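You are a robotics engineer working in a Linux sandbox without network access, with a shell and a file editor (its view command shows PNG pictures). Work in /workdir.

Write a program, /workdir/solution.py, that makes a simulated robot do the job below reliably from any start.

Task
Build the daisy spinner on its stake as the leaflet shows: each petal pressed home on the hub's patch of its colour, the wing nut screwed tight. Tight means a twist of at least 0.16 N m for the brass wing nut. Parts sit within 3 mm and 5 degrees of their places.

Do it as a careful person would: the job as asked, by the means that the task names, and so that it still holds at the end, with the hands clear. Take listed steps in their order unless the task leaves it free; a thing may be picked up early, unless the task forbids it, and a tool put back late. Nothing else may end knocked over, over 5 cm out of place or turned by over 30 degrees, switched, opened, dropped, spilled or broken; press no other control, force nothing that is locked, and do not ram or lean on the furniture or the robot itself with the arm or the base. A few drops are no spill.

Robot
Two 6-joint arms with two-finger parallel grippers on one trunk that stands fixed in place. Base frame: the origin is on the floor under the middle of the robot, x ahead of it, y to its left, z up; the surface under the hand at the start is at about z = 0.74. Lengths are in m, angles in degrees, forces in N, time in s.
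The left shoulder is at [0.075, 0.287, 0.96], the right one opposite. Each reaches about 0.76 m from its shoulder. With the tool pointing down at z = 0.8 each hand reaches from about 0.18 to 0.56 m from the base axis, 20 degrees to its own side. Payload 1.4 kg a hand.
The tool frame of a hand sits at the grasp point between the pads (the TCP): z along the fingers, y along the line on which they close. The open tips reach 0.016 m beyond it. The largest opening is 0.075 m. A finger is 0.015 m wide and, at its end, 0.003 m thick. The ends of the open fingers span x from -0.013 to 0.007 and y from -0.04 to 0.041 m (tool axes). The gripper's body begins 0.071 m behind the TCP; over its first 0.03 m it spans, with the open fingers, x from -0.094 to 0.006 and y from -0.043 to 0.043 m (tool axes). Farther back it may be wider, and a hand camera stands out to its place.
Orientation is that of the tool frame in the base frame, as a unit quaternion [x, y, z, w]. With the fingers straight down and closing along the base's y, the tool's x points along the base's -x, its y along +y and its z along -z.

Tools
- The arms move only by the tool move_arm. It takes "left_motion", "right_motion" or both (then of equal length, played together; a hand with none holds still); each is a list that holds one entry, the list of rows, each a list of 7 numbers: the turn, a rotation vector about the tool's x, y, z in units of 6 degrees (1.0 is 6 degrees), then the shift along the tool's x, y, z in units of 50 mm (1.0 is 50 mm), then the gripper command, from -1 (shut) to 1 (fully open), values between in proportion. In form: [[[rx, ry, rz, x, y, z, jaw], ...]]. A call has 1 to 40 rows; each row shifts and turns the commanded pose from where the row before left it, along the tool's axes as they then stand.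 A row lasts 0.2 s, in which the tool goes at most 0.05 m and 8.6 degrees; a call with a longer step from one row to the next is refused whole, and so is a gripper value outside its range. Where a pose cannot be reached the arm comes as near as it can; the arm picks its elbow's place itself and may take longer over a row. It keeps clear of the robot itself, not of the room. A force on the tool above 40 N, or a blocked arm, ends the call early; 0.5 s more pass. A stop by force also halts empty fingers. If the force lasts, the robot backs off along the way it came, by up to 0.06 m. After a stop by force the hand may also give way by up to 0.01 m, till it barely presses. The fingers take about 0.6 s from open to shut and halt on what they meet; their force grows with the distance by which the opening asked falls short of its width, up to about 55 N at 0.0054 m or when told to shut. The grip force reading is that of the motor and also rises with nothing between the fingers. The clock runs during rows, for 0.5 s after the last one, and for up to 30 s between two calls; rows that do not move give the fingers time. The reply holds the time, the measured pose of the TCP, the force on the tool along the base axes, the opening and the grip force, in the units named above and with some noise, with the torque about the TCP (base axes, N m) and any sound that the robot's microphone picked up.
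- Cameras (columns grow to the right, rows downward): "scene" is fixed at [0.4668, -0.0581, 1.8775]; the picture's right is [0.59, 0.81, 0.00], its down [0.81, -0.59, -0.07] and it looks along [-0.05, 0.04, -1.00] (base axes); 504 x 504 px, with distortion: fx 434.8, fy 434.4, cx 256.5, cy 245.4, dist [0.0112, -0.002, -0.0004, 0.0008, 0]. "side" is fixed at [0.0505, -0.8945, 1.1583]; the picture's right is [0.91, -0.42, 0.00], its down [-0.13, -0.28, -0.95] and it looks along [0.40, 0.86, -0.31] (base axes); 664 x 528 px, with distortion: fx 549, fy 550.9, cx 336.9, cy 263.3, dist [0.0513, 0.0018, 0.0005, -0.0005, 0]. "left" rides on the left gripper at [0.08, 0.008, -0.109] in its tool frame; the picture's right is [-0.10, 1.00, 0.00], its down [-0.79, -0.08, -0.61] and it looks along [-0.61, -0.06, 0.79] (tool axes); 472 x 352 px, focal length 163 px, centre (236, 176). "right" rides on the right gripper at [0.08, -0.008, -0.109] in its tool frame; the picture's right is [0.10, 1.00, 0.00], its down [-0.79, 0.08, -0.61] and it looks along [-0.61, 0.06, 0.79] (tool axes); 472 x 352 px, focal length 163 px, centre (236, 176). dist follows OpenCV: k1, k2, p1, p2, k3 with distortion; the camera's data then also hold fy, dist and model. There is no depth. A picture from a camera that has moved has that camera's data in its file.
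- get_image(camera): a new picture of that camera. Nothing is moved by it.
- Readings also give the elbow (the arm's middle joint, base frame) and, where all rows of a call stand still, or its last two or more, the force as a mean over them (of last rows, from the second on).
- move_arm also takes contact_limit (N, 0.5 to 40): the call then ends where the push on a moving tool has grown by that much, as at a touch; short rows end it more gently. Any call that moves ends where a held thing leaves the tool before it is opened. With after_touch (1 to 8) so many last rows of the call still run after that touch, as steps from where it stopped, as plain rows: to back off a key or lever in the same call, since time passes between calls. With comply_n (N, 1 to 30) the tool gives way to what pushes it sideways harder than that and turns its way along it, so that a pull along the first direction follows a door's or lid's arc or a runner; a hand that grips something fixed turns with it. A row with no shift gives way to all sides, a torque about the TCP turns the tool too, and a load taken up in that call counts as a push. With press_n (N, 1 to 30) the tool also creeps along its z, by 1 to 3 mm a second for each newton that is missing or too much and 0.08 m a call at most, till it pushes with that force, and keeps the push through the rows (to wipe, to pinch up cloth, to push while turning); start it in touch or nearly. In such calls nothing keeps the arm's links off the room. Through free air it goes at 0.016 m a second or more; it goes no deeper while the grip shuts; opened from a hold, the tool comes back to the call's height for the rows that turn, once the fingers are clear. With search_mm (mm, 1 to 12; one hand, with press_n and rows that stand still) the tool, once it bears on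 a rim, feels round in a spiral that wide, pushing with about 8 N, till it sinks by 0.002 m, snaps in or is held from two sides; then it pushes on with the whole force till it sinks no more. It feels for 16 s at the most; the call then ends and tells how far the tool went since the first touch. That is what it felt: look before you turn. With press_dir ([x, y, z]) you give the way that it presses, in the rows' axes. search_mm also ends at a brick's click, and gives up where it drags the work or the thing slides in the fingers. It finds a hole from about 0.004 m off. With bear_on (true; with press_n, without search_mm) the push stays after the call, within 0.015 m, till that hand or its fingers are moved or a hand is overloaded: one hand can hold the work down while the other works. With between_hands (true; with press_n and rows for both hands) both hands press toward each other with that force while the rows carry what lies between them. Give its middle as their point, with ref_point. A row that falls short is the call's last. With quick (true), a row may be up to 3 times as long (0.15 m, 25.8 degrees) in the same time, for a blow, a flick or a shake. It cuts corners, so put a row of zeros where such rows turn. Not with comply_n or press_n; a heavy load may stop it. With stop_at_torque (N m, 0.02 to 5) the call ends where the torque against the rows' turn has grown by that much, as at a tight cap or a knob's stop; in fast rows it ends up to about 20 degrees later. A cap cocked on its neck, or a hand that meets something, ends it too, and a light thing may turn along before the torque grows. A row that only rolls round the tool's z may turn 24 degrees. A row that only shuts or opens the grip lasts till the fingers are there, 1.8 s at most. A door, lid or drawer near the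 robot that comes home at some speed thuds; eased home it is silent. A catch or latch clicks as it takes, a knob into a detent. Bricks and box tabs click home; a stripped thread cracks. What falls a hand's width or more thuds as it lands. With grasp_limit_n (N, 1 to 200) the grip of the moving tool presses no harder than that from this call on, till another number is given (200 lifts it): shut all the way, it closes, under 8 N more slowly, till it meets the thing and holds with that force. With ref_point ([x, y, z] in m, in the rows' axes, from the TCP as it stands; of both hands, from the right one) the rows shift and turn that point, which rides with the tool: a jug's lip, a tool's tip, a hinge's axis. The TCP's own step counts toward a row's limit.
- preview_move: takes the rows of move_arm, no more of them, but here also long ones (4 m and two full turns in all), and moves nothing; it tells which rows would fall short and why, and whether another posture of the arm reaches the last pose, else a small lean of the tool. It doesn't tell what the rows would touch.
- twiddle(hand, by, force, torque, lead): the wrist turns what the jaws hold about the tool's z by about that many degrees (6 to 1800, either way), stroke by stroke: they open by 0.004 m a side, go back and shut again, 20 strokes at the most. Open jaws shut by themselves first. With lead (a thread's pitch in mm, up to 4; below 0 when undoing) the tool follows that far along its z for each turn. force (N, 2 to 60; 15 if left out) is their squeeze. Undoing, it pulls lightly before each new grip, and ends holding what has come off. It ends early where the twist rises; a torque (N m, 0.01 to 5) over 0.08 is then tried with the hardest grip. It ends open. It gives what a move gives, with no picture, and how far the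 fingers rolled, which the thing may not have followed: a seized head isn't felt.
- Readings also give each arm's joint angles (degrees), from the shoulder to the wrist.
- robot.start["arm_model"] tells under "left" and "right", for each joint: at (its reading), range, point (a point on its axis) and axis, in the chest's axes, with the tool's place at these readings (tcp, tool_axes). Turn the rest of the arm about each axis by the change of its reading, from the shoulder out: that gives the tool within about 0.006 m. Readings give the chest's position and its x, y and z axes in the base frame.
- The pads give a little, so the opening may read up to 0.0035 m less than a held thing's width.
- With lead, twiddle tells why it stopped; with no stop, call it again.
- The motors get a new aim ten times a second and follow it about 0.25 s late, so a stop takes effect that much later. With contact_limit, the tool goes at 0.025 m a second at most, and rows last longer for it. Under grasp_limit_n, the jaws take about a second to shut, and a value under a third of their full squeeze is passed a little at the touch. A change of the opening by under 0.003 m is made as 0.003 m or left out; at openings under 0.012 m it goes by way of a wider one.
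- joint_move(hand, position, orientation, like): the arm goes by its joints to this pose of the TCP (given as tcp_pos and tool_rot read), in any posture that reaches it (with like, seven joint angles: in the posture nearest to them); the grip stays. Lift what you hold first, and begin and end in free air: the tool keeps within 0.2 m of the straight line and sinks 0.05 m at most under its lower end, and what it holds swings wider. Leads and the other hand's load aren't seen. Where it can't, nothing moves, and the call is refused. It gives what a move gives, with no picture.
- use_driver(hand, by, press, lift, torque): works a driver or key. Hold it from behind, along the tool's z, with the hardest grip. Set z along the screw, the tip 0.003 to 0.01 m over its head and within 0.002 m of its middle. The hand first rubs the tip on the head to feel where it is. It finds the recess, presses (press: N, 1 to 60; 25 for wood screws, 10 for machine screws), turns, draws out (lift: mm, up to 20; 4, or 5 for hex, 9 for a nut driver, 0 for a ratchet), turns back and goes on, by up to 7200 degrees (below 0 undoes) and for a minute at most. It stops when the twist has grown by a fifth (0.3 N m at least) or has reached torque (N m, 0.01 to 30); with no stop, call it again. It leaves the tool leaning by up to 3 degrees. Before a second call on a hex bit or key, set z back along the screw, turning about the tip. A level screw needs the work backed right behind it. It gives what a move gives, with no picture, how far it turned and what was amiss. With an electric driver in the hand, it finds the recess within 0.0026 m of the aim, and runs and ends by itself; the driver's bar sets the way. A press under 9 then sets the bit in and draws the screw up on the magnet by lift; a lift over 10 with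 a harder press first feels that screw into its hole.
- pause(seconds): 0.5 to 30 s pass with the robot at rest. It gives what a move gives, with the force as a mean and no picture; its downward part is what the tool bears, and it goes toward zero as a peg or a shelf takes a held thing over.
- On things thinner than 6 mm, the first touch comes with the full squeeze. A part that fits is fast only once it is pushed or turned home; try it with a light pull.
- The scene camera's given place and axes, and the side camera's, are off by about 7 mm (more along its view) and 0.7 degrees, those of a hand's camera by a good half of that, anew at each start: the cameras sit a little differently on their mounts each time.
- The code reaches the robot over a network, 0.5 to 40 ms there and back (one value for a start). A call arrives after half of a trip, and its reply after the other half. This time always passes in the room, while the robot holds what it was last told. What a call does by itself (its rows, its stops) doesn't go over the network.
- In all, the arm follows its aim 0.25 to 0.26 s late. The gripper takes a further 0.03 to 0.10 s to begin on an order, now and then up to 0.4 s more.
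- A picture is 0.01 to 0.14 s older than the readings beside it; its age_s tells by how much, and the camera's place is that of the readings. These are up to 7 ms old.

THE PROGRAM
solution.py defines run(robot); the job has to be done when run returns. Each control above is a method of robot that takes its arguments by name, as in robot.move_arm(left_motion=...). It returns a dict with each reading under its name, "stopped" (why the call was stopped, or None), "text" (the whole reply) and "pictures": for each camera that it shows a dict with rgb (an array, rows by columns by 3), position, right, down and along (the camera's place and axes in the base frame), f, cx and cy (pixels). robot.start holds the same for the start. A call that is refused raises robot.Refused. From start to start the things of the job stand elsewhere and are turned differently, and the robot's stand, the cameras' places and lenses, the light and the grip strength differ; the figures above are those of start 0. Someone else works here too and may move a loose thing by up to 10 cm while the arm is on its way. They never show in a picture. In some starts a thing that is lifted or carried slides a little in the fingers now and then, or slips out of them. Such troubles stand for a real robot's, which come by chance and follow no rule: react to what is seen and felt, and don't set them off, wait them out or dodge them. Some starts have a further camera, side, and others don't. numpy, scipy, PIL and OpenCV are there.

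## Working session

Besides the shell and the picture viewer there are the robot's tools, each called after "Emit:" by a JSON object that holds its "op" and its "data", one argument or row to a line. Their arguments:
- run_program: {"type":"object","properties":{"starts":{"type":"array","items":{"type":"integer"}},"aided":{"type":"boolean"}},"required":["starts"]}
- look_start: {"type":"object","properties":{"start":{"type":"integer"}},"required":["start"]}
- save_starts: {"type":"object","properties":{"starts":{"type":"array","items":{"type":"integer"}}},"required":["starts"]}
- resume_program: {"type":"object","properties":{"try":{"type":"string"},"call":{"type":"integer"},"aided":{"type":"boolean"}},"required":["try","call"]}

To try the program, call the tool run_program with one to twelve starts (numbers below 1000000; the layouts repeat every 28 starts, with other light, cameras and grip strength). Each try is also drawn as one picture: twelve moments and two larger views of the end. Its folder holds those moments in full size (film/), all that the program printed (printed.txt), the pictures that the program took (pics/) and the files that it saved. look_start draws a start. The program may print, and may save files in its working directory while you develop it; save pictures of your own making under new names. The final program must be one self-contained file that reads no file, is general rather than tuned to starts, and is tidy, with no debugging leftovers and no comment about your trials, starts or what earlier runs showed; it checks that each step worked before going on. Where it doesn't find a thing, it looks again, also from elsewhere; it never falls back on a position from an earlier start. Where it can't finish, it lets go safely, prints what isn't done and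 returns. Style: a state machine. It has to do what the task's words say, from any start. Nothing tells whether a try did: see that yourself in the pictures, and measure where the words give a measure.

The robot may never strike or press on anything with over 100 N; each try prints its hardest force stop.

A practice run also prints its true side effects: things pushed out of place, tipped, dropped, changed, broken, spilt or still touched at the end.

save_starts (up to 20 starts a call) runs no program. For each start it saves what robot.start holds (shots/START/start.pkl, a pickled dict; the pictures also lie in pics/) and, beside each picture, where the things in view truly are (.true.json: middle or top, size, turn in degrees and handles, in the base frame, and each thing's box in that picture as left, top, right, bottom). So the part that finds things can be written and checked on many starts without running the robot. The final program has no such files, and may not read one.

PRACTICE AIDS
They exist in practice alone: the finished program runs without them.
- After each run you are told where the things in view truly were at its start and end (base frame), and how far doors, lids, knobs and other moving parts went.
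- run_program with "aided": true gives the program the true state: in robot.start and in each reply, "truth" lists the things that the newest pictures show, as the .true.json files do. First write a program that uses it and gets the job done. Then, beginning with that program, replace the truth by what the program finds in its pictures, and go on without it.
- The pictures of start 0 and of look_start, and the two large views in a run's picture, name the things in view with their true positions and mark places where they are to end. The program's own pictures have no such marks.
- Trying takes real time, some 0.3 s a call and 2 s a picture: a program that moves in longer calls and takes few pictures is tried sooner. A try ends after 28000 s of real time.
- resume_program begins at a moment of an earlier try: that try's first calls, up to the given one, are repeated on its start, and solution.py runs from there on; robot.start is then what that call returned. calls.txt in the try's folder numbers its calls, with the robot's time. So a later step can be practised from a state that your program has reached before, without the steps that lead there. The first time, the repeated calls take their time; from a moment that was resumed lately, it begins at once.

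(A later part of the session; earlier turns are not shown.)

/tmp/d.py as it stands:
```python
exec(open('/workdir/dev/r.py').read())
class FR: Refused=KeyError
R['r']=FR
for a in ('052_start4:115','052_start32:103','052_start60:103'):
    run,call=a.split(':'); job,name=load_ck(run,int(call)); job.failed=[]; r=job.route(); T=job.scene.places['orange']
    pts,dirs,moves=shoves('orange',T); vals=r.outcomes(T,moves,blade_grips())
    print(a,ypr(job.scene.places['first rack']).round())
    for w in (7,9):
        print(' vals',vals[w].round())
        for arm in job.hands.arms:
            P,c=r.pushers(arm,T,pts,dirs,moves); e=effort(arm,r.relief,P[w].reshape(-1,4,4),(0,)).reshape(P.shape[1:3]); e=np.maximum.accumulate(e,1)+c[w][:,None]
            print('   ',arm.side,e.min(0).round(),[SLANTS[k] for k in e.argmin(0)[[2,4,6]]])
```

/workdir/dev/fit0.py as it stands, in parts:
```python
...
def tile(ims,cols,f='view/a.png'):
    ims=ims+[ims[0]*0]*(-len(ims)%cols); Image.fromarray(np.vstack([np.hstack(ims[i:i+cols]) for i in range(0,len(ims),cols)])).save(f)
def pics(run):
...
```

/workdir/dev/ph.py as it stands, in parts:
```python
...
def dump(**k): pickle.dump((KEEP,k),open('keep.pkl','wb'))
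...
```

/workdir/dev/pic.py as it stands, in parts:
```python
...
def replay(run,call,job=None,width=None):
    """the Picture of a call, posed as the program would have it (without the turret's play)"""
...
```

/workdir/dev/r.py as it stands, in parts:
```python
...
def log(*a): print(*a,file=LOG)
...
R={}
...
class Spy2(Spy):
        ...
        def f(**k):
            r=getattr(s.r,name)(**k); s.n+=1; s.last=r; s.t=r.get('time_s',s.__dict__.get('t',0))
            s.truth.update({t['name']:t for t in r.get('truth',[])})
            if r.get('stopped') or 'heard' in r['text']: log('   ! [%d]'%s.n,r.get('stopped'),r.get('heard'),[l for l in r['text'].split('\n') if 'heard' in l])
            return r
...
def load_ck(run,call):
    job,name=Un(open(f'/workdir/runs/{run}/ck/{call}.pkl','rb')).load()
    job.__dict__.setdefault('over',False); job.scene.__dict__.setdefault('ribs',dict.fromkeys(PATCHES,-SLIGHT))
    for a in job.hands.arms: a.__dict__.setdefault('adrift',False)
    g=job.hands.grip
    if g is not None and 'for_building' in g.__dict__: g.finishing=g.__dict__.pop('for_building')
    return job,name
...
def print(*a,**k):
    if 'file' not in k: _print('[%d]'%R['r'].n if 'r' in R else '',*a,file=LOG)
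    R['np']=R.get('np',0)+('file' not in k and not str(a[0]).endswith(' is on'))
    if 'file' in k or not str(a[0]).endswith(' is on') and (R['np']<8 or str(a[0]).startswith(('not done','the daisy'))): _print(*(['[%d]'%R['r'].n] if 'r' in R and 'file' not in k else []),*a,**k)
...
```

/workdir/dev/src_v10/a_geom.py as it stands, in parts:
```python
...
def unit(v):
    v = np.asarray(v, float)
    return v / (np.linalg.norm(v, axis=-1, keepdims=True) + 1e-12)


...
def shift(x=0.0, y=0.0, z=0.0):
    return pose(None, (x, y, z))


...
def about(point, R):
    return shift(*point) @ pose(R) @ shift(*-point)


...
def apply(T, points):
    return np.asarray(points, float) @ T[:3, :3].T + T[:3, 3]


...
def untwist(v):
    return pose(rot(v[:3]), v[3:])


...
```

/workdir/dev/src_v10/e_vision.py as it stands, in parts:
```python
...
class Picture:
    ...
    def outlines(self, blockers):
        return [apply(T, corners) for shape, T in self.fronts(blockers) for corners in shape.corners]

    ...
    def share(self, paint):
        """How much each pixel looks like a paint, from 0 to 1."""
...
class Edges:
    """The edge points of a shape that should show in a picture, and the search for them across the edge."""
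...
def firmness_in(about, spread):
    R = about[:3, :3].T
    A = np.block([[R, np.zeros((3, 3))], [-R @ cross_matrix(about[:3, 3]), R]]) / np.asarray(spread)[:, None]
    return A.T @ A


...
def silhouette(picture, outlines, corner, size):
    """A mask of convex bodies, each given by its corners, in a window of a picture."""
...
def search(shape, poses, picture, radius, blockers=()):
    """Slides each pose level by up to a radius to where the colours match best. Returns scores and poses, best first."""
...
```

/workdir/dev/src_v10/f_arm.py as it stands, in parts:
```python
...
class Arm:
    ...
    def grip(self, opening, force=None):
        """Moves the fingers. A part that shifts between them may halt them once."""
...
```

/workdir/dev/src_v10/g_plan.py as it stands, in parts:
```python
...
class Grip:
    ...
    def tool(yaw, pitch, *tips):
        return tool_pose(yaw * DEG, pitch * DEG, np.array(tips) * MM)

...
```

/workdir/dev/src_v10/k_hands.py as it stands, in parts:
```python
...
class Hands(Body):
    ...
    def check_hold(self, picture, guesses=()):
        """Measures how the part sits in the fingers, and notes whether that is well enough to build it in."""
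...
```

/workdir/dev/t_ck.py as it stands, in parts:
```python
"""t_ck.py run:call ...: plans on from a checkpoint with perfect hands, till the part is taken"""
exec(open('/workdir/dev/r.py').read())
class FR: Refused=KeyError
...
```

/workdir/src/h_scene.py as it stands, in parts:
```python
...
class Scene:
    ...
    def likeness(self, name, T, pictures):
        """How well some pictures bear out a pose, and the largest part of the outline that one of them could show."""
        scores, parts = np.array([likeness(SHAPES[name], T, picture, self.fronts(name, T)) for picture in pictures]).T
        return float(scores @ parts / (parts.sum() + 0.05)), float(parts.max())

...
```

View /workdir/view/b.png

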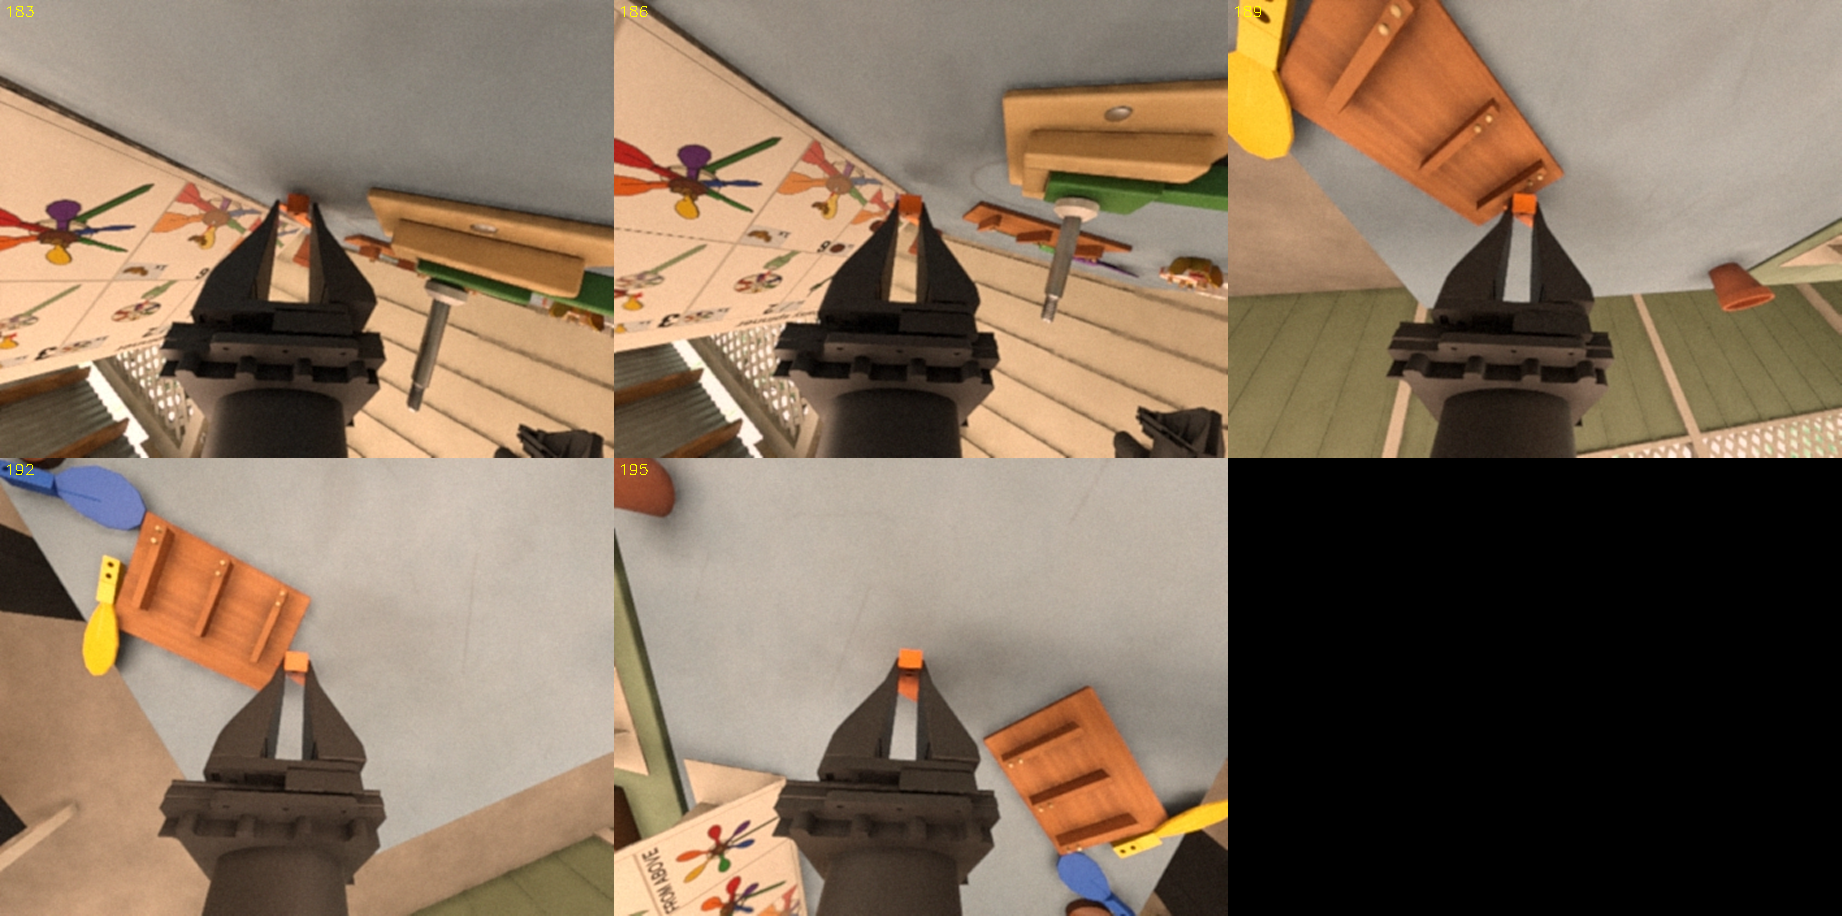

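```bash
cd /workdir && cat dev/pic.py; cat src/e_vision.py | sed -n 95,256p
```

```text
"""pictures of a run by call number"""
def pic_files(run):
    calls=[l.split() for l in open(f'/workdir/runs/{run}/calls.txt') if l[0].isdigit()]
    ns=[int(c[0]) for c in calls if c[3]=='get_image']
    fs=sorted((f for f in glob.glob(f'/workdir/runs/{run}/pics/*.png') if not f.split('/')[-1].startswith('000')),key=lambda f:int(f.split('/')[-1].split('_')[0]))
    return dict(zip(ns[-len(fs):],fs))
def show(run,calls,cols=3,sc=1,box=None):
    F=pic_files(run); ims=[]
    for n in calls:
        im=np.array(Image.open(F[n]).convert('RGB')); im=im[box[1]:box[3],box[0]:box[2]] if box else im
        im=cv2.resize(im,None,fx=sc,fy=sc,interpolation=cv2.INTER_CUBIC); cv2.putText(im,str(n),(4,16),0,0.5,(255,255,0),1); ims.append(im)
    tile(ims,min(cols,len(ims)))
def last_ck(run,call):
    n=max(k for k in (int(f[:-4]) for f in os.listdir(f'/workdir/runs/{run}/ck') if f.endswith('pkl')) if k<=call); return load_ck(run,n)[0]
def replay(run,call,job=None,width=None):
    """the Picture of a call, posed as the program would have it (without the turret's play)"""
    f=pic_files(run)[call]; d=from_file(f)
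    if 'scene' in f: return Picture(d,camera_pose(d))
    job=job or last_ck(run,call); arm=[a for a in job.hands.arms if a.side in f.split('/')[-1]][0]
    meta=f'/workdir/runs/{run}/ck/pics.txt'; M={int(l.split()[0]):np.array(l.split()[1:],float) for l in open(meta)} if os.path.exists(meta) else {}
    if call in M: width,P=M[call][0],M[call][1:].reshape(4,4)
    else: P=arm.true_pose(inverse(arm.side,camera_pose(d)@inv(MOUNTS[arm.side])),0)@arm.mount
    p=Picture(d,P,[(hand_shape_seen(arm.width if width is None else width),inv(arm.mount))],arm.table_colour); p.tool=P@inv(arm.mount); return p
            else:
                hue, tolerance, least, weakest, strongest = PAINTS[paint]
                share = (ramp(-abs((h - hue + 180) % 360 - 180), -tolerance, 0.7 * tolerance) * ramp(s, least, 0.14)
                         * ramp(s + v / 2, weakest, 0.12) * ramp(-s - v / 2, -strongest, 0.12) * ramp(v, 0.12, 0.1))
                if paint == 'brass':
                    share = np.maximum(share, ramp(v, 0.9, 0.1) * ramp(self.rgb[..., 0] - self.rgb[..., 2], -30, 10))
            self.shares[paint] = share.astype(np.float32)
        return self.shares[paint]


def sample(image, pixels, how=cv2.INTER_LINEAR):
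    pixels = pixels.astype(np.float32)
    return cv2.remap(image, pixels[..., 0], pixels[..., 1], how, borderMode=cv2.BORDER_REPLICATE)


class Edges:
    """The edge points of a shape that should show in a picture, and the search for them across the edge."""

    def __init__(self, shape, T, picture, blockers=(), coloured=False):
        k, bounds = shape.edges_seen(apply(inv(T), picture.pose[:3, 3]))
        self.possible = int(bounds.sum())
        if coloured:
            k = k[bounds]
        k = k[picture.shows(apply(T, shape.points[k]), blockers)]
        self.picture, self.points, self.paints = picture, shape.points[k], shape.paints[k]
        self.pixels = picture.project(apply(T, self.points))
        self.along = unit(picture.project(apply(T, self.points + 1e-4 * shape.along[k])) - self.pixels)
        outward = picture.project(apply(T, self.points + 1e-4 * unit(shape.outward[k]))) - self.pixels
        self.across = self.along[:, ::-1] * (1, -1)
        self.across *= np.where(np.sum(self.across * outward, 1) < 0, -1, 1)[:, None]

    def lines(self, steps, aside=0.0):
        return self.pixels[:, None] + steps[:, None] * self.across[:, None] + aside * self.along[:, None]

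    def colour_along(self, steps):
        shares = np.zeros((len(self.points), len(steps)), np.float32)
        lines = self.lines(steps)
        for paint in set(self.paints):
            shares[self.paints == paint] = sample(self.picture.share(paint), lines[self.paints == paint])
        return shares

    def find_colour_ends(self, reach):
        """Offsets to where each point's paint ends, and their weights."""
        steps = np.arange(-reach - 2, reach + 2.1, 0.5)
        shares = self.colour_along(steps)
        fall = (shares[:, :-8] + shares[:, 2:-6] - shares[:, 6:-2] - shares[:, 8:]) / 2
        fall = fall + (shares[:, 3:-5] - shares[:, 5:-3]) / 4
        best = (fall * np.exp(-0.5 * (steps[4:-4] / reach) ** 2)).argmax(1)
        return steps[4:-4][best], ramp(fall[np.arange(len(best)), best], 0.45, 0.4)

    def find_contrasts(self, reach):
        """Offsets to the nearest clear contrast, finer than a pixel, and their weights."""
        steps = np.arange(-reach - 1, reach + 1.01, 0.25)
        colours = sum(sample(self.picture.rgb, self.lines(steps, aside), cv2.INTER_CUBIC) for aside in (-0.5, 0.5))
        slope = 2 * np.linalg.norm(ndimage.gaussian_filter1d(colours, 2.0, axis=1, order=1), axis=2)
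        before, at, after = slope[:, :-2], slope[:, 1:-1], slope[:, 2:]
        peaks = (at >= before) & (at > after) & (at > 5) & (abs(steps[1:-1]) <= reach)
        merit = peaks * np.sqrt(at) * np.exp(-2 * (steps[1:-1] / reach) ** 2)
        best = (np.arange(len(merit)), merit.argmax(1))
        fine = 0.125 * (before[best] - after[best]) / np.minimum(before[best] - 2 * at[best] + after[best], -1e-6)
        return steps[1:-1][best[1]] + np.clip(fine, -0.2, 0.2), peaks[best] * np.minimum(1, at[best] / 25)


COARSE, FINE = (10, 7, 5, 4), (2.5, 1.75, 1.5)
TRUSTED_POINTS = 300


def leeway(tilt, yaw, level, height, about=np.eye(4)):
    """How firmly a pose is known beforehand, if it may be off by so many degrees and mm in a frame fixed to the thing."""
    return firmness_in(about, np.r_[np.radians([tilt, tilt, yaw]), level * MM, level * MM, height * MM])


def firmness_in(about, spread):
    R = about[:3, :3].T
    A = np.block([[R, np.zeros((3, 3))], [-R @ cross_matrix(about[:3, 3]), R]]) / np.asarray(spread)[:, None]
    return A.T @ A


def fit(shape, T, pictures, known, reaches=FINE, blockers=(), prior=None):
    """Moves a shape till its edges lie on those in the pictures. Returns its pose and how firmly that is known."""
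    prior = T if prior is None else prior
    for reach in reaches:
        found = []
        for picture in pictures:
            edges = Edges(shape, T, picture, blockers, coloured=reach >= 3)
            if len(edges.points):
                offsets, weights = edges.find_colour_ends(reach) if reach >= 3 else edges.find_contrasts(reach)
                found.append((edges, edges.pixels + offsets[:, None] * edges.across, weights))
        for _ in range(3):
            firmness = known.copy()
            pull = firmness @ twist(inv(prior) @ T)
            for edges, targets, weights in found:
                picture = edges.picture
                local = inv(picture.pose) @ T
                seen = apply(local, edges.points)
                flat = seen[:, :2] / seen[:, 2:]
                miss = np.sum((picture.f * flat + picture.centre - targets) * edges.across, 1)
                push = np.column_stack([edges.across, -np.sum(edges.across * flat, 1)]) * picture.f / seen[:, 2:]
                push = push @ local[:3, :3]
                J = np.hstack([np.cross(edges.points, push), push])
                w = weights / (1 + (miss / (0.3 * reach)) ** 2) / max(1.1, 0.5 * reach) ** 2
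                w /= 1 + w.sum() / TRUSTED_POINTS
                firmness += J.T @ (J * w[:, None])
                pull += J.T @ (w * miss)
            T = T @ untwist(-np.linalg.solve(firmness, pull))
    return T, firmness


def silhouette(picture, outlines, corner, size):
    """A mask of convex bodies, each given by its corners, in a window of a picture."""
    mask = np.zeros(size[::-1], np.uint8)
    back = inv(picture.pose)
    for corners in outlines:
        corners = corners[apply(back, corners)[:, 2] > 0.01]
        if len(corners) > 2:
            cv2.fillConvexPoly(mask, cv2.convexHull(((picture.project(corners) - corner) * 8).astype(np.int32)), 1, shift=3)
    return mask


def search(shape, poses, picture, radius, blockers=()):
    """Slides each pose level by up to a radius to where the colours match best. Returns scores and poses, best first."""
    middles = np.array([apply(T, shape.middle) for T in poses])
    pixels = picture.project(np.vstack([apply(T, shape.hull) for T in poses]))
    reach = math.ceil(min(90, radius * picture.f / max(0.05, apply(inv(picture.pose), middles[0])[2])))
    corner = np.floor(np.maximum(pixels.min(0) - 4, -reach)).astype(int)
    size = np.ceil(np.minimum(pixels.max(0) + 4, picture.size + reach)).astype(int) - corner
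    if size.min() < 4:
        return []
    window = np.moveaxis(np.mgrid[:size[1] + 2 * reach, :size[0] + 2 * reach][::-1], 0, 2) + corner - reach
    shown = 1 - silhouette(picture, picture.outlines(blockers), corner - reach, size + 2 * reach)
    shown = (shown * ((window >= 0) & (window < picture.size)).all(2)).astype(np.float32)
    shares = {paint: shown * sample(picture.share(paint), window) for paint in shape.colours}
    offsets = np.hypot(*np.mgrid[-reach:reach + 1, -reach:reach + 1]) / reach
    found = []
    for T, middle in zip(poses, middles):
        scores, area = 0, 1
        for paint in shape.colours:
            mask = silhouette(picture, [apply(T, c) for c, own in shape.patches if own == paint], corner, size)
            rim = cv2.dilate(mask, np.ones((7, 7), np.uint8)) - cv2.dilate(mask, np.ones((3, 3), np.uint8))
            scores = scores + cv2.matchTemplate(shares[paint], 2 * mask.astype(np.float32) - rim, cv2.TM_CCORR)
            scores = scores - 0.6 * cv2.matchTemplate(shown, mask.astype(np.float32), cv2.TM_CCORR)
            area += 1.4 * int(mask.sum())
        scores = scores / area - 0.03 * offsets - (offsets > 1)
        row, column = np.unravel_index(scores.argmax(), scores.shape)
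        ray = picture.ray(picture.project(middle[None])[0] + (column - reach, row - reach))
        eye = picture.pose[:3, 3]
        found.append((float(scores.max()), shift(*(eye + ray * (middle[2] - eye[2]) / min(ray[2], -0.05) - middle)) @ T))
    return sorted(found, key=lambda option: -option[0])


def likeness(shape, T, picture, blockers=()):
    """How well a picture bears out a pose (0 to 1), and what part of the outline it could show."""
    edges = Edges(shape, T, picture, blockers, coloured=True)
    if len(edges.points) < 5:
        return 0.0, 0.0
    shares = edges.colour_along(np.array([-2.0, -1.2, 1.5, 2.2]))
    colour = np.clip(shares[:, :2].max(1) - shares[:, 2:].min(1), 0, 1)
    offsets, weights = edges.find_contrasts(1.5)
    sharp = np.sqrt(weights) * np.exp(-0.5 * (offsets / 0.6) ** 2)
    return float(np.mean((colour + sharp) / 2)), len(edges.points) / edges.possible
```

```bash
cd /workdir && cat > dev/t_211.py <<'EOF'
exec(open('/workdir/dev/r.py').read())
class FR: Refused=KeyError
R['r']=FR
run='068_start211'
job,name=load_ck(run,186); h=job.hands; arm=h.arm
shape=SHAPES['orange']; base=inv(h.grip.pose)
print('blade dir in tool',base[:3,0], 'sightline', unit(apply(base,BAR)-arm.mount[:3,3]))
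ims=[]
for call in (186,189,192,195):
    p=replay(run,call,job); tool=p.tool; out=[]
    for pitch in (30,15,0,-15,-35,-55,-70):
        held=about(TIP*Z,rot(Y*pitch*DEG))@base
        spread=np.array(HOLDS['petal'])*np.repeat([DEG,MM],3)
        known=firmness_in(inv(held)@shift(z=TIP),spread*(1,1,1,2,1,2))
        T=fit(shape,tool@held,[p],known,(4,*FINE))[0]
        s,v=likeness(shape,T,p); out.append('%d:%.2f/%.2f(%.0f)'%(pitch,s,v,tw(inv(base)@inv(tool)@T)[1]))
        if pitch in (0,-15,-35,-55):
            im=p.rgb.astype(np.uint8).copy(); sc=7; x0,y0=200,125
            im=cv2.resize(im[y0:y0+65,x0:x0+56],None,fx=sc,fy=sc,interpolation=cv2.INTER_CUBIC)
            e=Edges(shape,T,p,coloured=True)
            for u in e.pixels: cv2.circle(im,tuple(((u-(x0,y0)+0.5)*sc).astype(int)),1,(0,255,0),-1)
            cv2.putText(im,'%d %d'%(call,pitch),(4,16),0,0.5,(255,255,0),1); ims.append(im)
    print(call,*out)
tile(ims,4)
EOF
python3 dev/t_211.py
```

```text
blade dir in tool [-0.64  0.    0.77] sightline [-0.54  0.    0.84]
186 30:0.20/0.77(30) 15:0.45/0.78(14) 0:0.49/0.41(1) -15:0.43/0.26(-14) -35:0.26/0.32(-35) -55:0.28/0.23(-55) -70:0.26/0.21(-71)
189 30:0.29/0.93(24) 15:0.61/0.79(13) 0:0.50/0.37(4) -15:0.44/0.28(-13) -35:0.47/0.27(-33) -55:0.55/0.23(-54) -70:0.59/0.22(-73)
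192 30:0.18/0.95(27) 15:0.31/0.79(14) 0:0.33/0.35(-1) -15:0.22/0.30(-13) -35:0.15/0.29(-35) -55:0.13/0.21(-54) -70:0.17/0.21(-70)
195 30:0.26/0.86(26) 15:0.46/0.86(15) 0:0.37/0.39(1) -15:0.45/0.29(-16) -35:0.45/0.27(-33) -55:0.59/0.23(-57) -70:0.58/0.24(-68)
```

View /workdir/view/a.png

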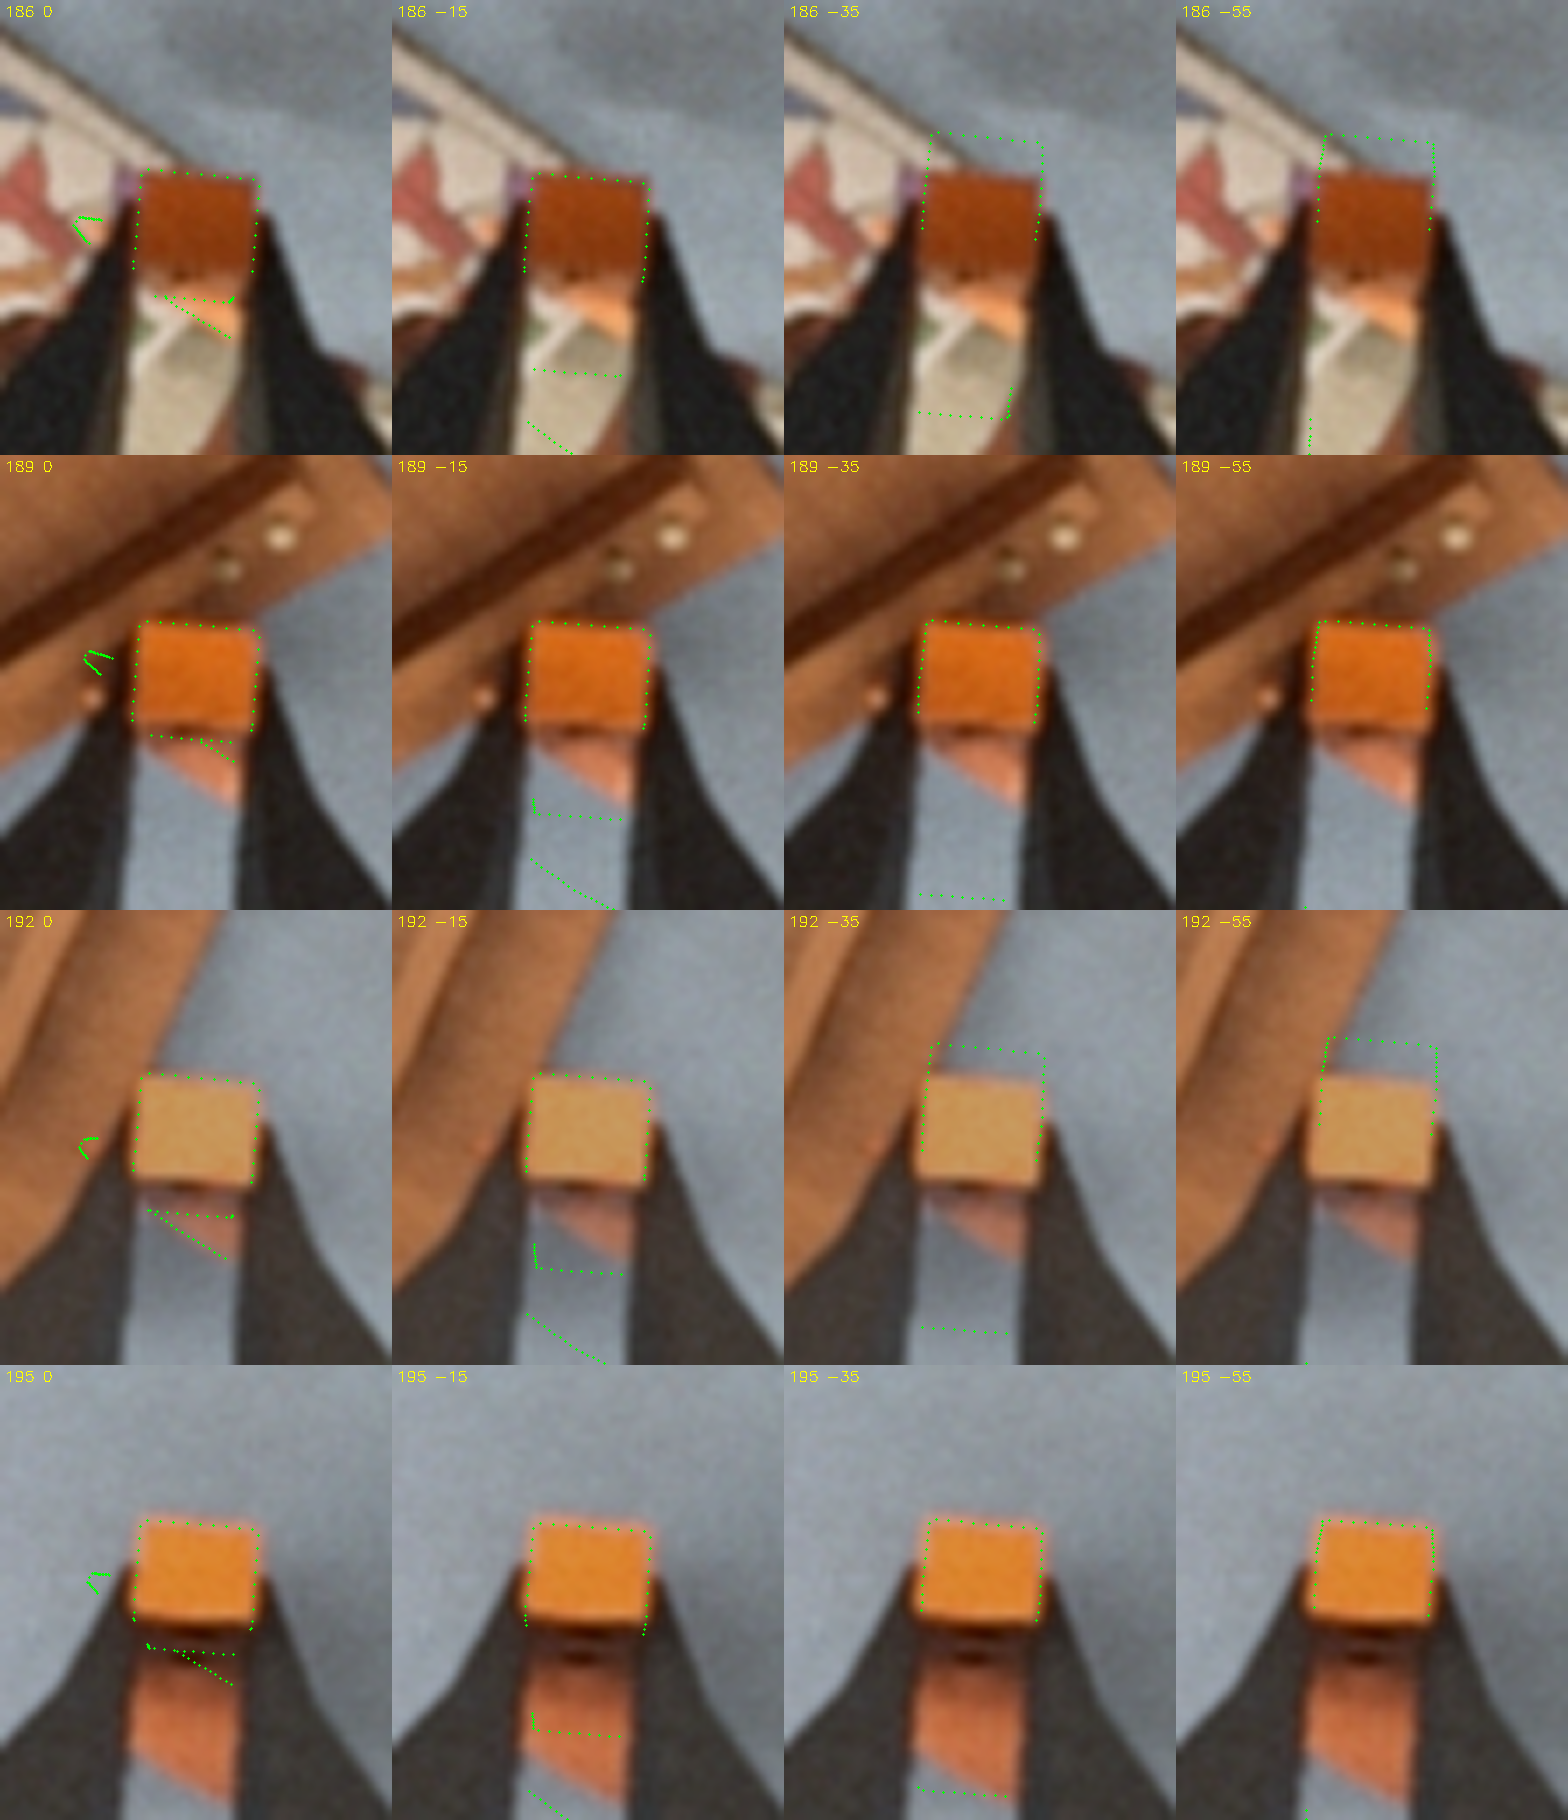

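```bash
cd /workdir && python3 - <<'EOF'
import re,glob,os
import numpy as np
n=0;big=[];low=[]
for f in sorted(glob.glob('runs/0[56]*_start*/log.txt')):
    run=f.split('/')[1]
    if not glob.glob(f'runs/{run}/pics/*.png') or not os.path.exists(f'runs/{run}/ck/pics.txt'): continue
    part=None
    for l in open(f):
        if l.startswith('=='): w=l.split(); part=w[5]; st=w[4]
        m=re.search(r'\[(\d+)\] check_hold.*-> ([\d.e-]+) chg \[(.*?)\] plan \[(.*?)\] w([\d.]+)',l)
        if m:
            n+=1; c=np.array(m[3].split(),float); s=float(m[2])
            if np.linalg.norm(c[:3])>9: big.append((run,m[1],st,part,s,c.round(0),m[5]))
            elif s<0.5: low.append((run,m[1],part,s))
print(n,len(big),len(low))
for b in big: print(*b)
from collections import Counter
print(Counter(l[2] for l in low))
EOF
grep -n "WELL_SEEN\|^SEEN" src/h_scene.py | head -3; sed -n 1,95p src/e_vision.py
```

```text
2083 51 20
051_start60 65 take blue 0.8632 [ 0. 12.  0. -0. -0. -2.] 12.9
052_start14 107 take nut 0.7489 [ 1. -7. 11.  1. -0. -0.] 44.1
052_start70 156 take orange 0.6236 [-90.  -6.  -6.   3.  -6.   7.] 10.9
057_start4 153 take purple 0.8095 [-34.   1.  -1.   0.  -4.   1.] 17.1
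058_start4 184 take purple 0.798 [-30.   1.  -1.  -1.  -3.   1.] 16.7
058_start4 187 carry purple 0.6395 [  1. -39. -23.   2.   2.  -4.] 12.5
060_start102 446 take orange 0.8457 [-90.  -1.  -1.   0.  -6.   6.] 11.2
060_start102 681 take purple 0.8236 [ 1. 14. -0. -2.  0. -8.] 13.3
060_start102 1008 take nut 0.7056 [-1.  8.  9. -2. -0.  0.] 43.9
060_start116 137 take purple 0.7857 [-31.   0.   0.   1.  -3.  -0.] 16.5
060_start116 411 take red 0.8709 [-89.  -8. -11.  -0.  -6.   6.] 11.2
060_start88 141 take purple 0.7769 [-34.   2.  -2.  -0.  -3.   0.] 17.2
060_start88 416 take red 0.7814 [-56.   0.  -0.   0.  -5.   3.] 16.8
060_start92 127 take nut 0.5557 [ -0.  -1. -15.   1.  -0.  -0.] 14.0
060_start92 559 take blue 0.8664 [-31.   1.   1.   0.  -4.   1.] 16.4
060_start92 581 take blue 0.8304 [-48.   1.   0.  -0.  -4.   4.] 16.8
060_start92 798 take nut 0.6925 [  0.  -2. -16.   4.  -2.   1.] 14.8
060_start93 97 carry centre 0.5944 [17. 27. -0.  2. -2. -4.] 54.9
060_start93 635 take centre 0.6447 [-28.  51.  -1.   2.   1.  -7.] 53.2
060_start95 212 take yellow 0.7128 [-50.   1.  -1.   1.  -4.   0.] 17.1
060_start98 206 take orange 0.5461 [-27.   0.  -0.  -1.  -3.  -1.] 16.8
060_start98 228 take orange 0.8791 [ -0. -10.  -1.   2.   0.  -1.] 13.2
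060_start98 723 take green 0.8725 [-39.   0.  -1.  -0.  -4.   1.] 17.1
064_start59 607 take nut 0.6265 [ 0.  4. 13. -4. -5.  1.] 15.9
064_start66 139 take red 0.8519 [-32.  -1.  -0.  -0.  -3.   1.] 17.0
064_start66 527 take blue 0.7694 [-46.   2.  -0.   0.  -4.   2.] 17.1
064_start68 538 take centre 0.6577 [46. 29.  1.  0. -0. -8.] 54.9
064_start68 604 take nut 0.6896 [ 0.  1. 10. -1.  0. -0.] 15.5
064_start69 175 take yellow 0.8622 [-0. 17.  0. -4. -0. -5.] 12.9
064_start69 199 take yellow 0.8394 [ 0. 14. -1. -2. -0. -4.] 13.3
064_start69 414 take red 0.7525 [-50.   1.   1.  -0.  -5.   2.] 17.1
064_start74 236 take orange 0.8224 [-88.  -3.  -4.   1.  -5.   5.] 10.9
064_start76 393 take orange 0.6832 [  0. -12.  -0.   6.   0. -13.] 13.7
064_start76 399 build_petal orange 0.7292 [-0. 12.  0. -4. -0. 13.] 13.7
064_start76 524 take orange 0.6603 [-18.   2.   1.  -0.  -2.   1.] 16.8
064_start76 679 take orange 0.6028 [ -0. -28.  -1.   9.   0.  -6.] 13.7
064_start76 1119 take nut 0.4957 [ 1. 13.  0. -1. -0. -0.] 16.0
064_start76 1122 build_on_axle nut 0.6594 [ -0. -11.   0.   1.   0.   0.] 16.0
068_start200 439 take red 0.8381 [-92. -14. -14.   1.  -6.   3.] 11.0
068_start200 534 take purple 0.8321 [-34.   1.  -1.  -0.  -3.   2.] 16.6
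068_start210 161 take orange 0.7555 [-19.  -0.  -2.   1.  -2.  -0.] 17.0
068_start210 687 take green 0.8436 [-39.  -0.  -1.   0.  -4.   0.] 17.3
068_start211 186 take orange 0.4703 [ -0. -37.  -0.   1.   0.   8.] 13.3
068_start211 189 carry orange 0.6735 [  0. -16.  -0.  -3.  -0.   6.] 13.3
068_start213 690 build_on_axle nut 0.6003 [  6. -43.  -1.   9.   0.  -3.] 15.4
068_start213 694 carry nut 0.5187 [ 4. 20.  5.  2. -0. -5.] 15.4
068_start214 257 take orange 0.7783 [-91.  -4.  -4.   1.  -6.   7.] 11.2
068_start216 513 build_petal purple 0.5688 [ -0. -31.  -0.   2.  -0.   4.] 13.5
068_start218 388 take purple 0.8685 [-2. 24.  0. -6. -0. -7.] 13.1
068_start218 512 take blue 0.8268 [-49.  -1.   0.   0.  -4.   2.] 17.0
068_start218 685 take nut 0.7254 [-1.  9.  6. -2. -0.  0.] 44.0
Counter({'orange': 17, 'yellow': 2, 'nut': 1})
13:SEEN, WELL_SEEN, SLIGHT = 0.4, 0.62, 0.3
201:            if thorough or options[-1][0] < WELL_SEEN:
203:        if max(score for score, _ in options) < WELL_SEEN:
# ------------------------------------------------------------------ vision

TABLE_COLOUR = np.array([150.0, 160.0, 168.0])
# hue, its tolerance, least saturation, least and most strength (saturation plus half the brightness)
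PAINTS = {'red': (1, 11, 0.42, 0, 9), 'orange': (25, 10, 0.55, 1.07, 9), 'yellow': (48, 11, 0.48, 0.95, 9),
          'green': (112, 24, 0.28, 0, 9), 'blue': (223, 14, 0.36, 0, 9), 'purple': (284, 24, 0.25, 0, 9),
          'brown': (18, 13, 0.3, 0, 1.0), 'wood': (23, 9, 0.42, 0, 1.12), 'pine': (34, 11, 0.24, 0, 1.05),
          'brass': (43, 18, 0.33, 0, 9), 'paper': (30, 35, 0.02, 0.4, 0.72)}
WORK_AREA = np.array([(x, y, TABLE) for x in np.arange(0.19, 0.66, 0.012) for y in np.arange(-0.55, 0.56, 0.012)])


def ramp(value, middle, width):
    return np.clip((value - middle) / np.float32(width) + 0.5, 0, 1)


def camera_pose(data):
    u, _, v = np.linalg.svd(np.column_stack([data['right'], data['down'], data['along']]))
    return pose(u @ v, data['position'])


class Picture:
    """A picture without distortion or colour cast, its camera's pose, and what stands in front of the camera."""

    def __init__(self, data, place, blockers=(), table_colour=None):
        rgb = np.ascontiguousarray(data['rgb'])
        self.f, self.centre = data['f'], np.array([data['cx'], data['cy']]) - 0.5
        if 'dist' in data:
            lens = np.array([[self.f, 0, self.centre[0]], [0, data['fy'], self.centre[1]], [0, 0, 1]])
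            plain = np.array([[self.f, 0, self.centre[0]], [0, self.f, self.centre[1]], [0, 0, 1]])
            rgb = cv2.undistort(rgb, lens, np.asarray(data['dist'], float), None, plain)
        self.size = np.array(rgb.shape[1::-1])
        self.pose, self.blockers = place, list(blockers)
        self.table_colour = self.find_table_colour(rgb, table_colour)
        self.rgb = (rgb * (TABLE_COLOUR / self.table_colour)).astype(np.float32)
        self.shares = {}

    def find_table_colour(self, rgb, expected):
        """The colour of the bare table, which serves as a grey card. It is the bluest of the large pale surfaces."""
        def tint(colours):
            return np.log(colours[..., ::2] / colours[..., 1:2])

        u, v = self.project(WORK_AREA[self.shows(WORK_AREA)]).round().astype(int).T
        colours = rgb[v, u].astype(float) + 1
        colour = TABLE_COLOUR if expected is None else expected
        colours = colours[(colours[:, 1] > 0.55 * colour[1]) & (abs(tint(colours) - tint(colour)).max(1) < 0.3)]
        if expected is None and len(colours):
            colour = colours[np.argsort(colours[:, 2] / colours[:, 0])[int(0.75 * len(colours))]]
        for _ in range(2 if expected is None else 1):
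            bare = abs(tint(colours) - tint(colour)).max(1) < 0.08
            if bare.sum() > 20:
                colour = np.median(colours[bare], 0)
        return colour

    def project(self, points):
        seen = apply(inv(self.pose), points)
        return self.f * seen[:, :2] / np.maximum(seen[:, 2:], 1e-3) + self.centre

    def ray(self, pixel):
        return self.pose[:3, :3] @ unit(np.r_[(pixel - self.centre) / self.f, 1])

    def detail(self, points):
        """About how many pixels a metre of the table takes at these points."""
        sights = self.pose[:3, 3] - points
        return self.f * np.sqrt(abs(sights[..., 2])) / np.linalg.norm(sights, axis=-1) ** 1.5

    def fronts(self, blockers):
        return [(shape, self.pose @ T) for shape, T in self.blockers] + list(blockers)

    def outlines(self, blockers):
        return [apply(T, corners) for shape, T in self.fronts(blockers) for corners in shape.corners]

    def shows(self, points, blockers=(), border=2):
        """Which points are inside the picture, with nothing known in front of them."""
        pixels = self.project(points)
        shown = ((pixels > border) & (pixels < self.size - 1 - border)).all(1)
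        for shape, place in self.fronts(blockers):
            back = inv(place)
            shown[shown] = ~shape.hides(apply(back, self.pose[:3, 3]), apply(back, points[shown]), 0.8 * MM, 2 * MM)
        return shown

    def share(self, paint):
        """How much each pixel looks like a paint, from 0 to 1."""
        if 'hsv' not in self.shares:
            self.shares['hsv'] = cv2.split(cv2.cvtColor(cv2.GaussianBlur(self.rgb, (0, 0), 0.6) / 255, cv2.COLOR_RGB2HSV))
        if paint not in self.shares:
            h, s, v = self.shares['hsv']
            if paint == 'dark':
                share = 1 - ramp(v, 0.45, 0.2)
            elif paint == 'vivid':
                share = ramp(s, 0.4, 0.1) * ramp(v, 0.3, 0.1)
            elif paint == 'table':
                share = ramp(-abs(h - 208), -45, 20) * ramp(s, 0.045, 0.03) * ramp(-s, -0.25, 0.06) * ramp(v, 0.3, 0.1)
            elif paint == 'white':
                share = ramp(v, 0.73, 0.1) * ramp(-s, -0.28, 0.1) * ramp(self.rgb[..., 0] - self.rgb[..., 2], -12, 10)
            else:
```

```bash
cd /workdir && cat > dev/t_hold.py <<'EOF'
"""replays logged check_hold calls; collects cases into dev/holds.pkl"""
exec(open('/workdir/dev/r.py').read())
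import re
class FR: Refused=KeyError
R['r']=FR
def cases(runs):
    for f in sorted(sum((glob.glob(f'/workdir/runs/{r}_start*/log.txt') for r in runs),[])):
        run=f.split('/')[3]
        if not glob.glob(f'/workdir/runs/{run}/pics/*.png') or not os.path.exists(f'/workdir/runs/{run}/ck/pics.txt'): continue
        cks=sorted(int(f[:-4]) for f in os.listdir(f'/workdir/runs/{run}/ck') if f.endswith('pkl'))
        for l in open(f):
            if l.startswith('=='): w=l.split(); part=w[5]; st=w[4]
            m=re.search(r'\[(\d+)\] check_hold.*-> ([\d.e-]+) chg \[(.*?)\] plan \[(.*?)\] w([\d.]+)',l)
            if m:
                call=int(m[1]); later=[k for k in cks if k>=call]
                if later: yield run,call,later[0],st,part,float(m[2]),np.array(m[3].split(),float),np.array(m[4].split(),float),float(m[5])
U=np.repeat([DEG,MM],3)
def load_case(c):
    run,call,ck,st,part,s,chg,plan,w=c
    job=load_ck(run,ck)[0]; h=job.hands; p=replay(run,call,job)
    after=inv(h.grip.pose)@untwist(plan*U); pre=after@inv(untwist(chg*U))
    return h,p,pre,after
EOF
grep -n "^def tw\|^tw" dev/d.py; cat >> dev/t_hold.py <<'EOF'
def filling(shape,T,picture):
    corner,size=np.zeros(2,int),picture.size
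    shown=silhouette(picture,[apply(T,c) for c in shape.corners],corner,size)>silhouette(picture,picture.outlines(()),corner,size)
    return float(np.max([picture.share(paint)[shown] for paint in shape.colours],0).sum()/(shown.sum()+1)),int(shown.sum())
if __name__=='__main__' and len(sys.argv)>1:
    from multiprocessing import Pool
    C=list(cases(sys.argv[1].split(',')))
    def one(c):
        try:
            h,p,pre,after=load_case(c); sh=SHAPES[c[4]]
            return c,likeness(sh,p.tool@after,p)[0],filling(sh,p.tool@after,p),likeness(sh,p.tool@pre,p)[0],filling(sh,p.tool@pre,p)
        except Exception as e: return None
    with Pool(8) as P: res=[r for r in P.map(one,C,16) if r]
    pickle.dump(res,open('/workdir/dev/holds.pkl','wb'))
    print(len(C),len(res))
    for k in ('hub','centre','nut',*PATCHES):
        f=np.array([r[2][0] for r in res if r[0][4]==k]); print(k,len(f),np.percentile(f,[0,2,10,50,90]).round(2))
    for r in res:
        if np.linalg.norm(r[0][6][:3])>9 and (abs(r[0][6][0])<15 or r[0][4]=='centre') or r[2][0]<0.5 and r[0][4] in PATCHES: print(*r[0][:2],*r[0][3:6],r[0][6][:3].round(),'after %.2f f%.2f n%d  pre %.2f f%.2f n%d'%(r[1],*r[2],r[3],*r[4]))
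EOF
nproc; time python3 dev/t_hold.py 060,064,068
```

```text
2
1989 1989
hub 71 [0.17 0.19 0.21 0.41 0.57]
centre 118 [0.7  0.77 0.81 0.91 0.94]
nut 193 [0.24 0.41 0.61 0.81 0.91]
red 251 [0.82 0.89 0.95 0.98 0.99]
orange 310 [0.   0.18 0.5  0.93 0.94]
yellow 275 [0.36 0.63 0.93 0.95 0.96]
green 232 [0.74 0.88 0.96 0.97 0.98]
blue 265 [0.74 0.86 0.94 0.96 0.98]
purple 274 [0.67 0.76 0.91 0.96 0.98]
060_start102 681 take purple 0.8236 [ 1. 14. -0.] after 0.86 f0.98 n7002  pre 0.21 f0.75 n9182
060_start102 1008 take nut 0.7056 [-1.  8.  9.] after 0.72 f0.81 n684  pre 0.45 f0.71 n672
060_start110 65 take orange 0.6174 [ 0. -8.  0.] after 0.65 f0.40 n1024  pre 0.30 f0.30 n880
060_start116 192 take orange 0.5645 [ 0.  0. -2.] after 0.57 f0.50 n4131  pre 0.30 f0.46 n4057
060_start116 195 carry orange 0.5073 [-0.  0.  0.] after 0.50 f0.48 n4137  pre 0.50 f0.49 n4116
060_start88 203 carry orange 0.5282 [-1.  0.  0.] after 0.54 f0.25 n5114  pre 0.54 f0.24 n5206
060_start88 361 take orange 0.5243 [-1.  0. -1.] after 0.53 f0.29 n11453  pre 0.22 f0.29 n11445
060_start92 67 take orange 0.48 [ 0. -2. -1.] after 0.49 f0.38 n601  pre 0.35 f0.41 n544
060_start92 127 take nut 0.5557 [ -0.  -1. -15.] after 0.60 f0.85 n330  pre 0.28 f0.60 n432
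060_start92 798 take nut 0.6925 [  0.  -2. -16.] after 0.73 f0.95 n533  pre 0.16 f0.65 n716
060_start93 97 carry centre 0.5944 [17. 27. -0.] after 0.63 f0.80 n1471  pre 0.56 f0.79 n1489
060_start93 120 take orange 0.2859 [0. 0. 0.] after 0.20 f0.26 n5528  pre 0.20 f0.26 n5528
060_start93 635 take centre 0.6447 [-28.  51.  -1.] after 0.68 f0.80 n1829  pre 0.32 f0.72 n2060
060_start98 206 take orange 0.5461 [-27.   0.  -0.] after 0.58 f0.37 n673  pre 0.35 f0.38 n629
060_start98 228 take orange 0.8791 [ -0. -10.  -1.] after 0.88 f0.92 n6925  pre 0.32 f0.94 n6345
064_start59 607 take nut 0.6265 [ 0.  4. 13.] after 0.67 f0.60 n686  pre 0.15 f0.50 n784
064_start68 538 take centre 0.6577 [46. 29.  1.] after 0.70 f0.84 n1783  pre 0.60 f0.76 n2005
064_start68 604 take nut 0.6896 [ 0.  1. 10.] after 0.70 f0.80 n384  pre 0.29 f0.58 n516
064_start69 175 take yellow 0.8622 [-0. 17.  0.] after 0.90 f0.96 n8950  pre 0.23 f0.71 n12049
064_start69 199 take yellow 0.8394 [ 0. 14. -1.] after 0.87 f0.95 n9478  pre 0.22 f0.73 n12269
064_start69 336 take orange 0.634 [0. 0. 0.] after 0.64 f0.20 n1146  pre 0.61 f0.20 n1167
064_start69 339 carry orange 0.7114 [-0.  0. -1.] after 0.73 f0.21 n1099  pre 0.61 f0.20 n1130
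064_start71 164 carry orange 0.6347 [ 0. -0.  0.] after 0.64 f0.45 n458  pre 0.63 f0.45 n462
064_start76 393 take orange 0.6832 [  0. -12.  -0.] after 0.72 f0.26 n1466  pre 0.60 f0.25 n1527
064_start76 399 build_petal orange 0.7292 [-0. 12.  0.] after 0.77 f0.69 n1536  pre 0.63 f0.70 n1466
064_start76 405 build_petal orange 0.6903 [-0. -0. -0.] after 0.69 f0.45 n1463  pre 0.68 f0.44 n1464
064_start76 410 build_petal orange 0.7162 [-0.  1. -0.] after 0.71 f0.45 n1461  pre 0.72 f0.45 n1465
064_start76 415 build_petal orange 0.6348 [-0.  0.  0.] after 0.64 f0.38 n1456  pre 0.65 f0.39 n1460
064_start76 422 build_petal orange 0.6493 [-0. -0. -0.] after 0.66 f0.39 n1460  pre 0.66 f0.39 n1457
064_start76 426 build_petal orange 0.6941 [-0. -1.  0.] after 0.70 f0.47 n1465  pre 0.70 f0.47 n1459
064_start76 430 build_petal orange 0.6804 [-0.  1.  1.] after 0.69 f0.46 n1453  pre 0.69 f0.47 n1463
064_start76 435 build_petal orange 0.6258 [-0. -0. -0.] after 0.63 f0.47 n1452  pre 0.63 f0.47 n1451
064_start76 442 build_petal orange 0.7027 [-0. -1. -0.] after 0.71 f0.48 n1467  pre 0.67 f0.47 n1452
064_start76 552 carry orange 0.4408 [ 0. -1.  0.] after 0.45 f0.01 n733  pre 0.36 f0.01 n749
064_start76 631 take orange 0.4819 [ 0.  7. -1.] after 0.51 f0.17 n7864  pre 0.32 f0.18 n7126
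064_start76 654 take orange 0.4796 [ 0. -2. -0.] after 0.49 f0.46 n572  pre 0.49 f0.43 n612
064_start76 657 carry orange 0.4183 [-1.  1.  0.] after 0.43 f0.00 n586  pre 0.27 f0.00 n568
064_start76 679 take orange 0.6028 [ -0. -28.  -1.] after 0.64 f0.52 n1361  pre 0.54 f0.50 n1445
064_start76 1119 take nut 0.4957 [ 1. 13.  0.] after 0.53 f0.66 n541  pre 0.50 f0.64 n568
064_start76 1122 build_on_axle nut 0.6594 [ -0. -11.   0.] after 0.70 f0.42 n569  pre 0.58 f0.42 n541
064_start82 94 take orange 0.5126 [-0. -6.  1.] after 0.52 f0.30 n875  pre 0.31 f0.30 n765
068_start210 232 take yellow 0.4847 [ 0. -0.  1.] after 0.49 f0.36 n573  pre 0.38 f0.34 n597
068_start211 186 take orange 0.4703 [ -0. -37.  -0.] after 0.51 f0.14 n1056  pre 0.39 f0.45 n337
068_start211 189 carry orange 0.6735 [  0. -16.  -0.] after 0.71 f0.18 n1228  pre 0.40 f0.19 n1055
068_start211 192 carry orange 0.3702 [ 0.  0. -0.] after 0.37 f0.00 n1230  pre 0.37 f0.00 n1228
068_start211 195 carry orange 0.6199 [0. 1. 1.] after 0.63 f0.15 n1252  pre 0.57 f0.15 n1230
068_start213 95 carry orange 0.6082 [-0. -0.  1.] after 0.61 f0.47 n1065  pre 0.60 f0.47 n1070
068_start213 690 build_on_axle nut 0.6003 [  6. -43.  -1.] after 0.64 f0.91 n495  pre 0.21 f0.78 n379
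068_start213 694 carry nut 0.5187 [ 4. 20.  5.] after 0.56 f0.79 n514  pre 0.27 f0.67 n401
068_start216 225 take yellow 0.4884 [-0.  0. -1.] after 0.50 f0.39 n613  pre 0.42 f0.39 n614
068_start216 513 build_petal purple 0.5688 [ -0. -31.  -0.] after 0.61 f0.94 n1286  pre 0.54 f0.93 n1301
068_start217 75 carry orange 0.5992 [-0. -2. -0.] after 0.64 f0.45 n1378  pre 0.55 f0.46 n1314
068_start218 388 take purple 0.8685 [-2. 24.  0.] after 0.91 f0.95 n6437  pre 0.21 f0.62 n9784
068_start218 685 take nut 0.7254 [-1.  9.  6.] after 0.74 f0.85 n822  pre 0.46 f0.77 n812
real	0m36.315s
user	1m8.207s
sys	0m2.141s
```

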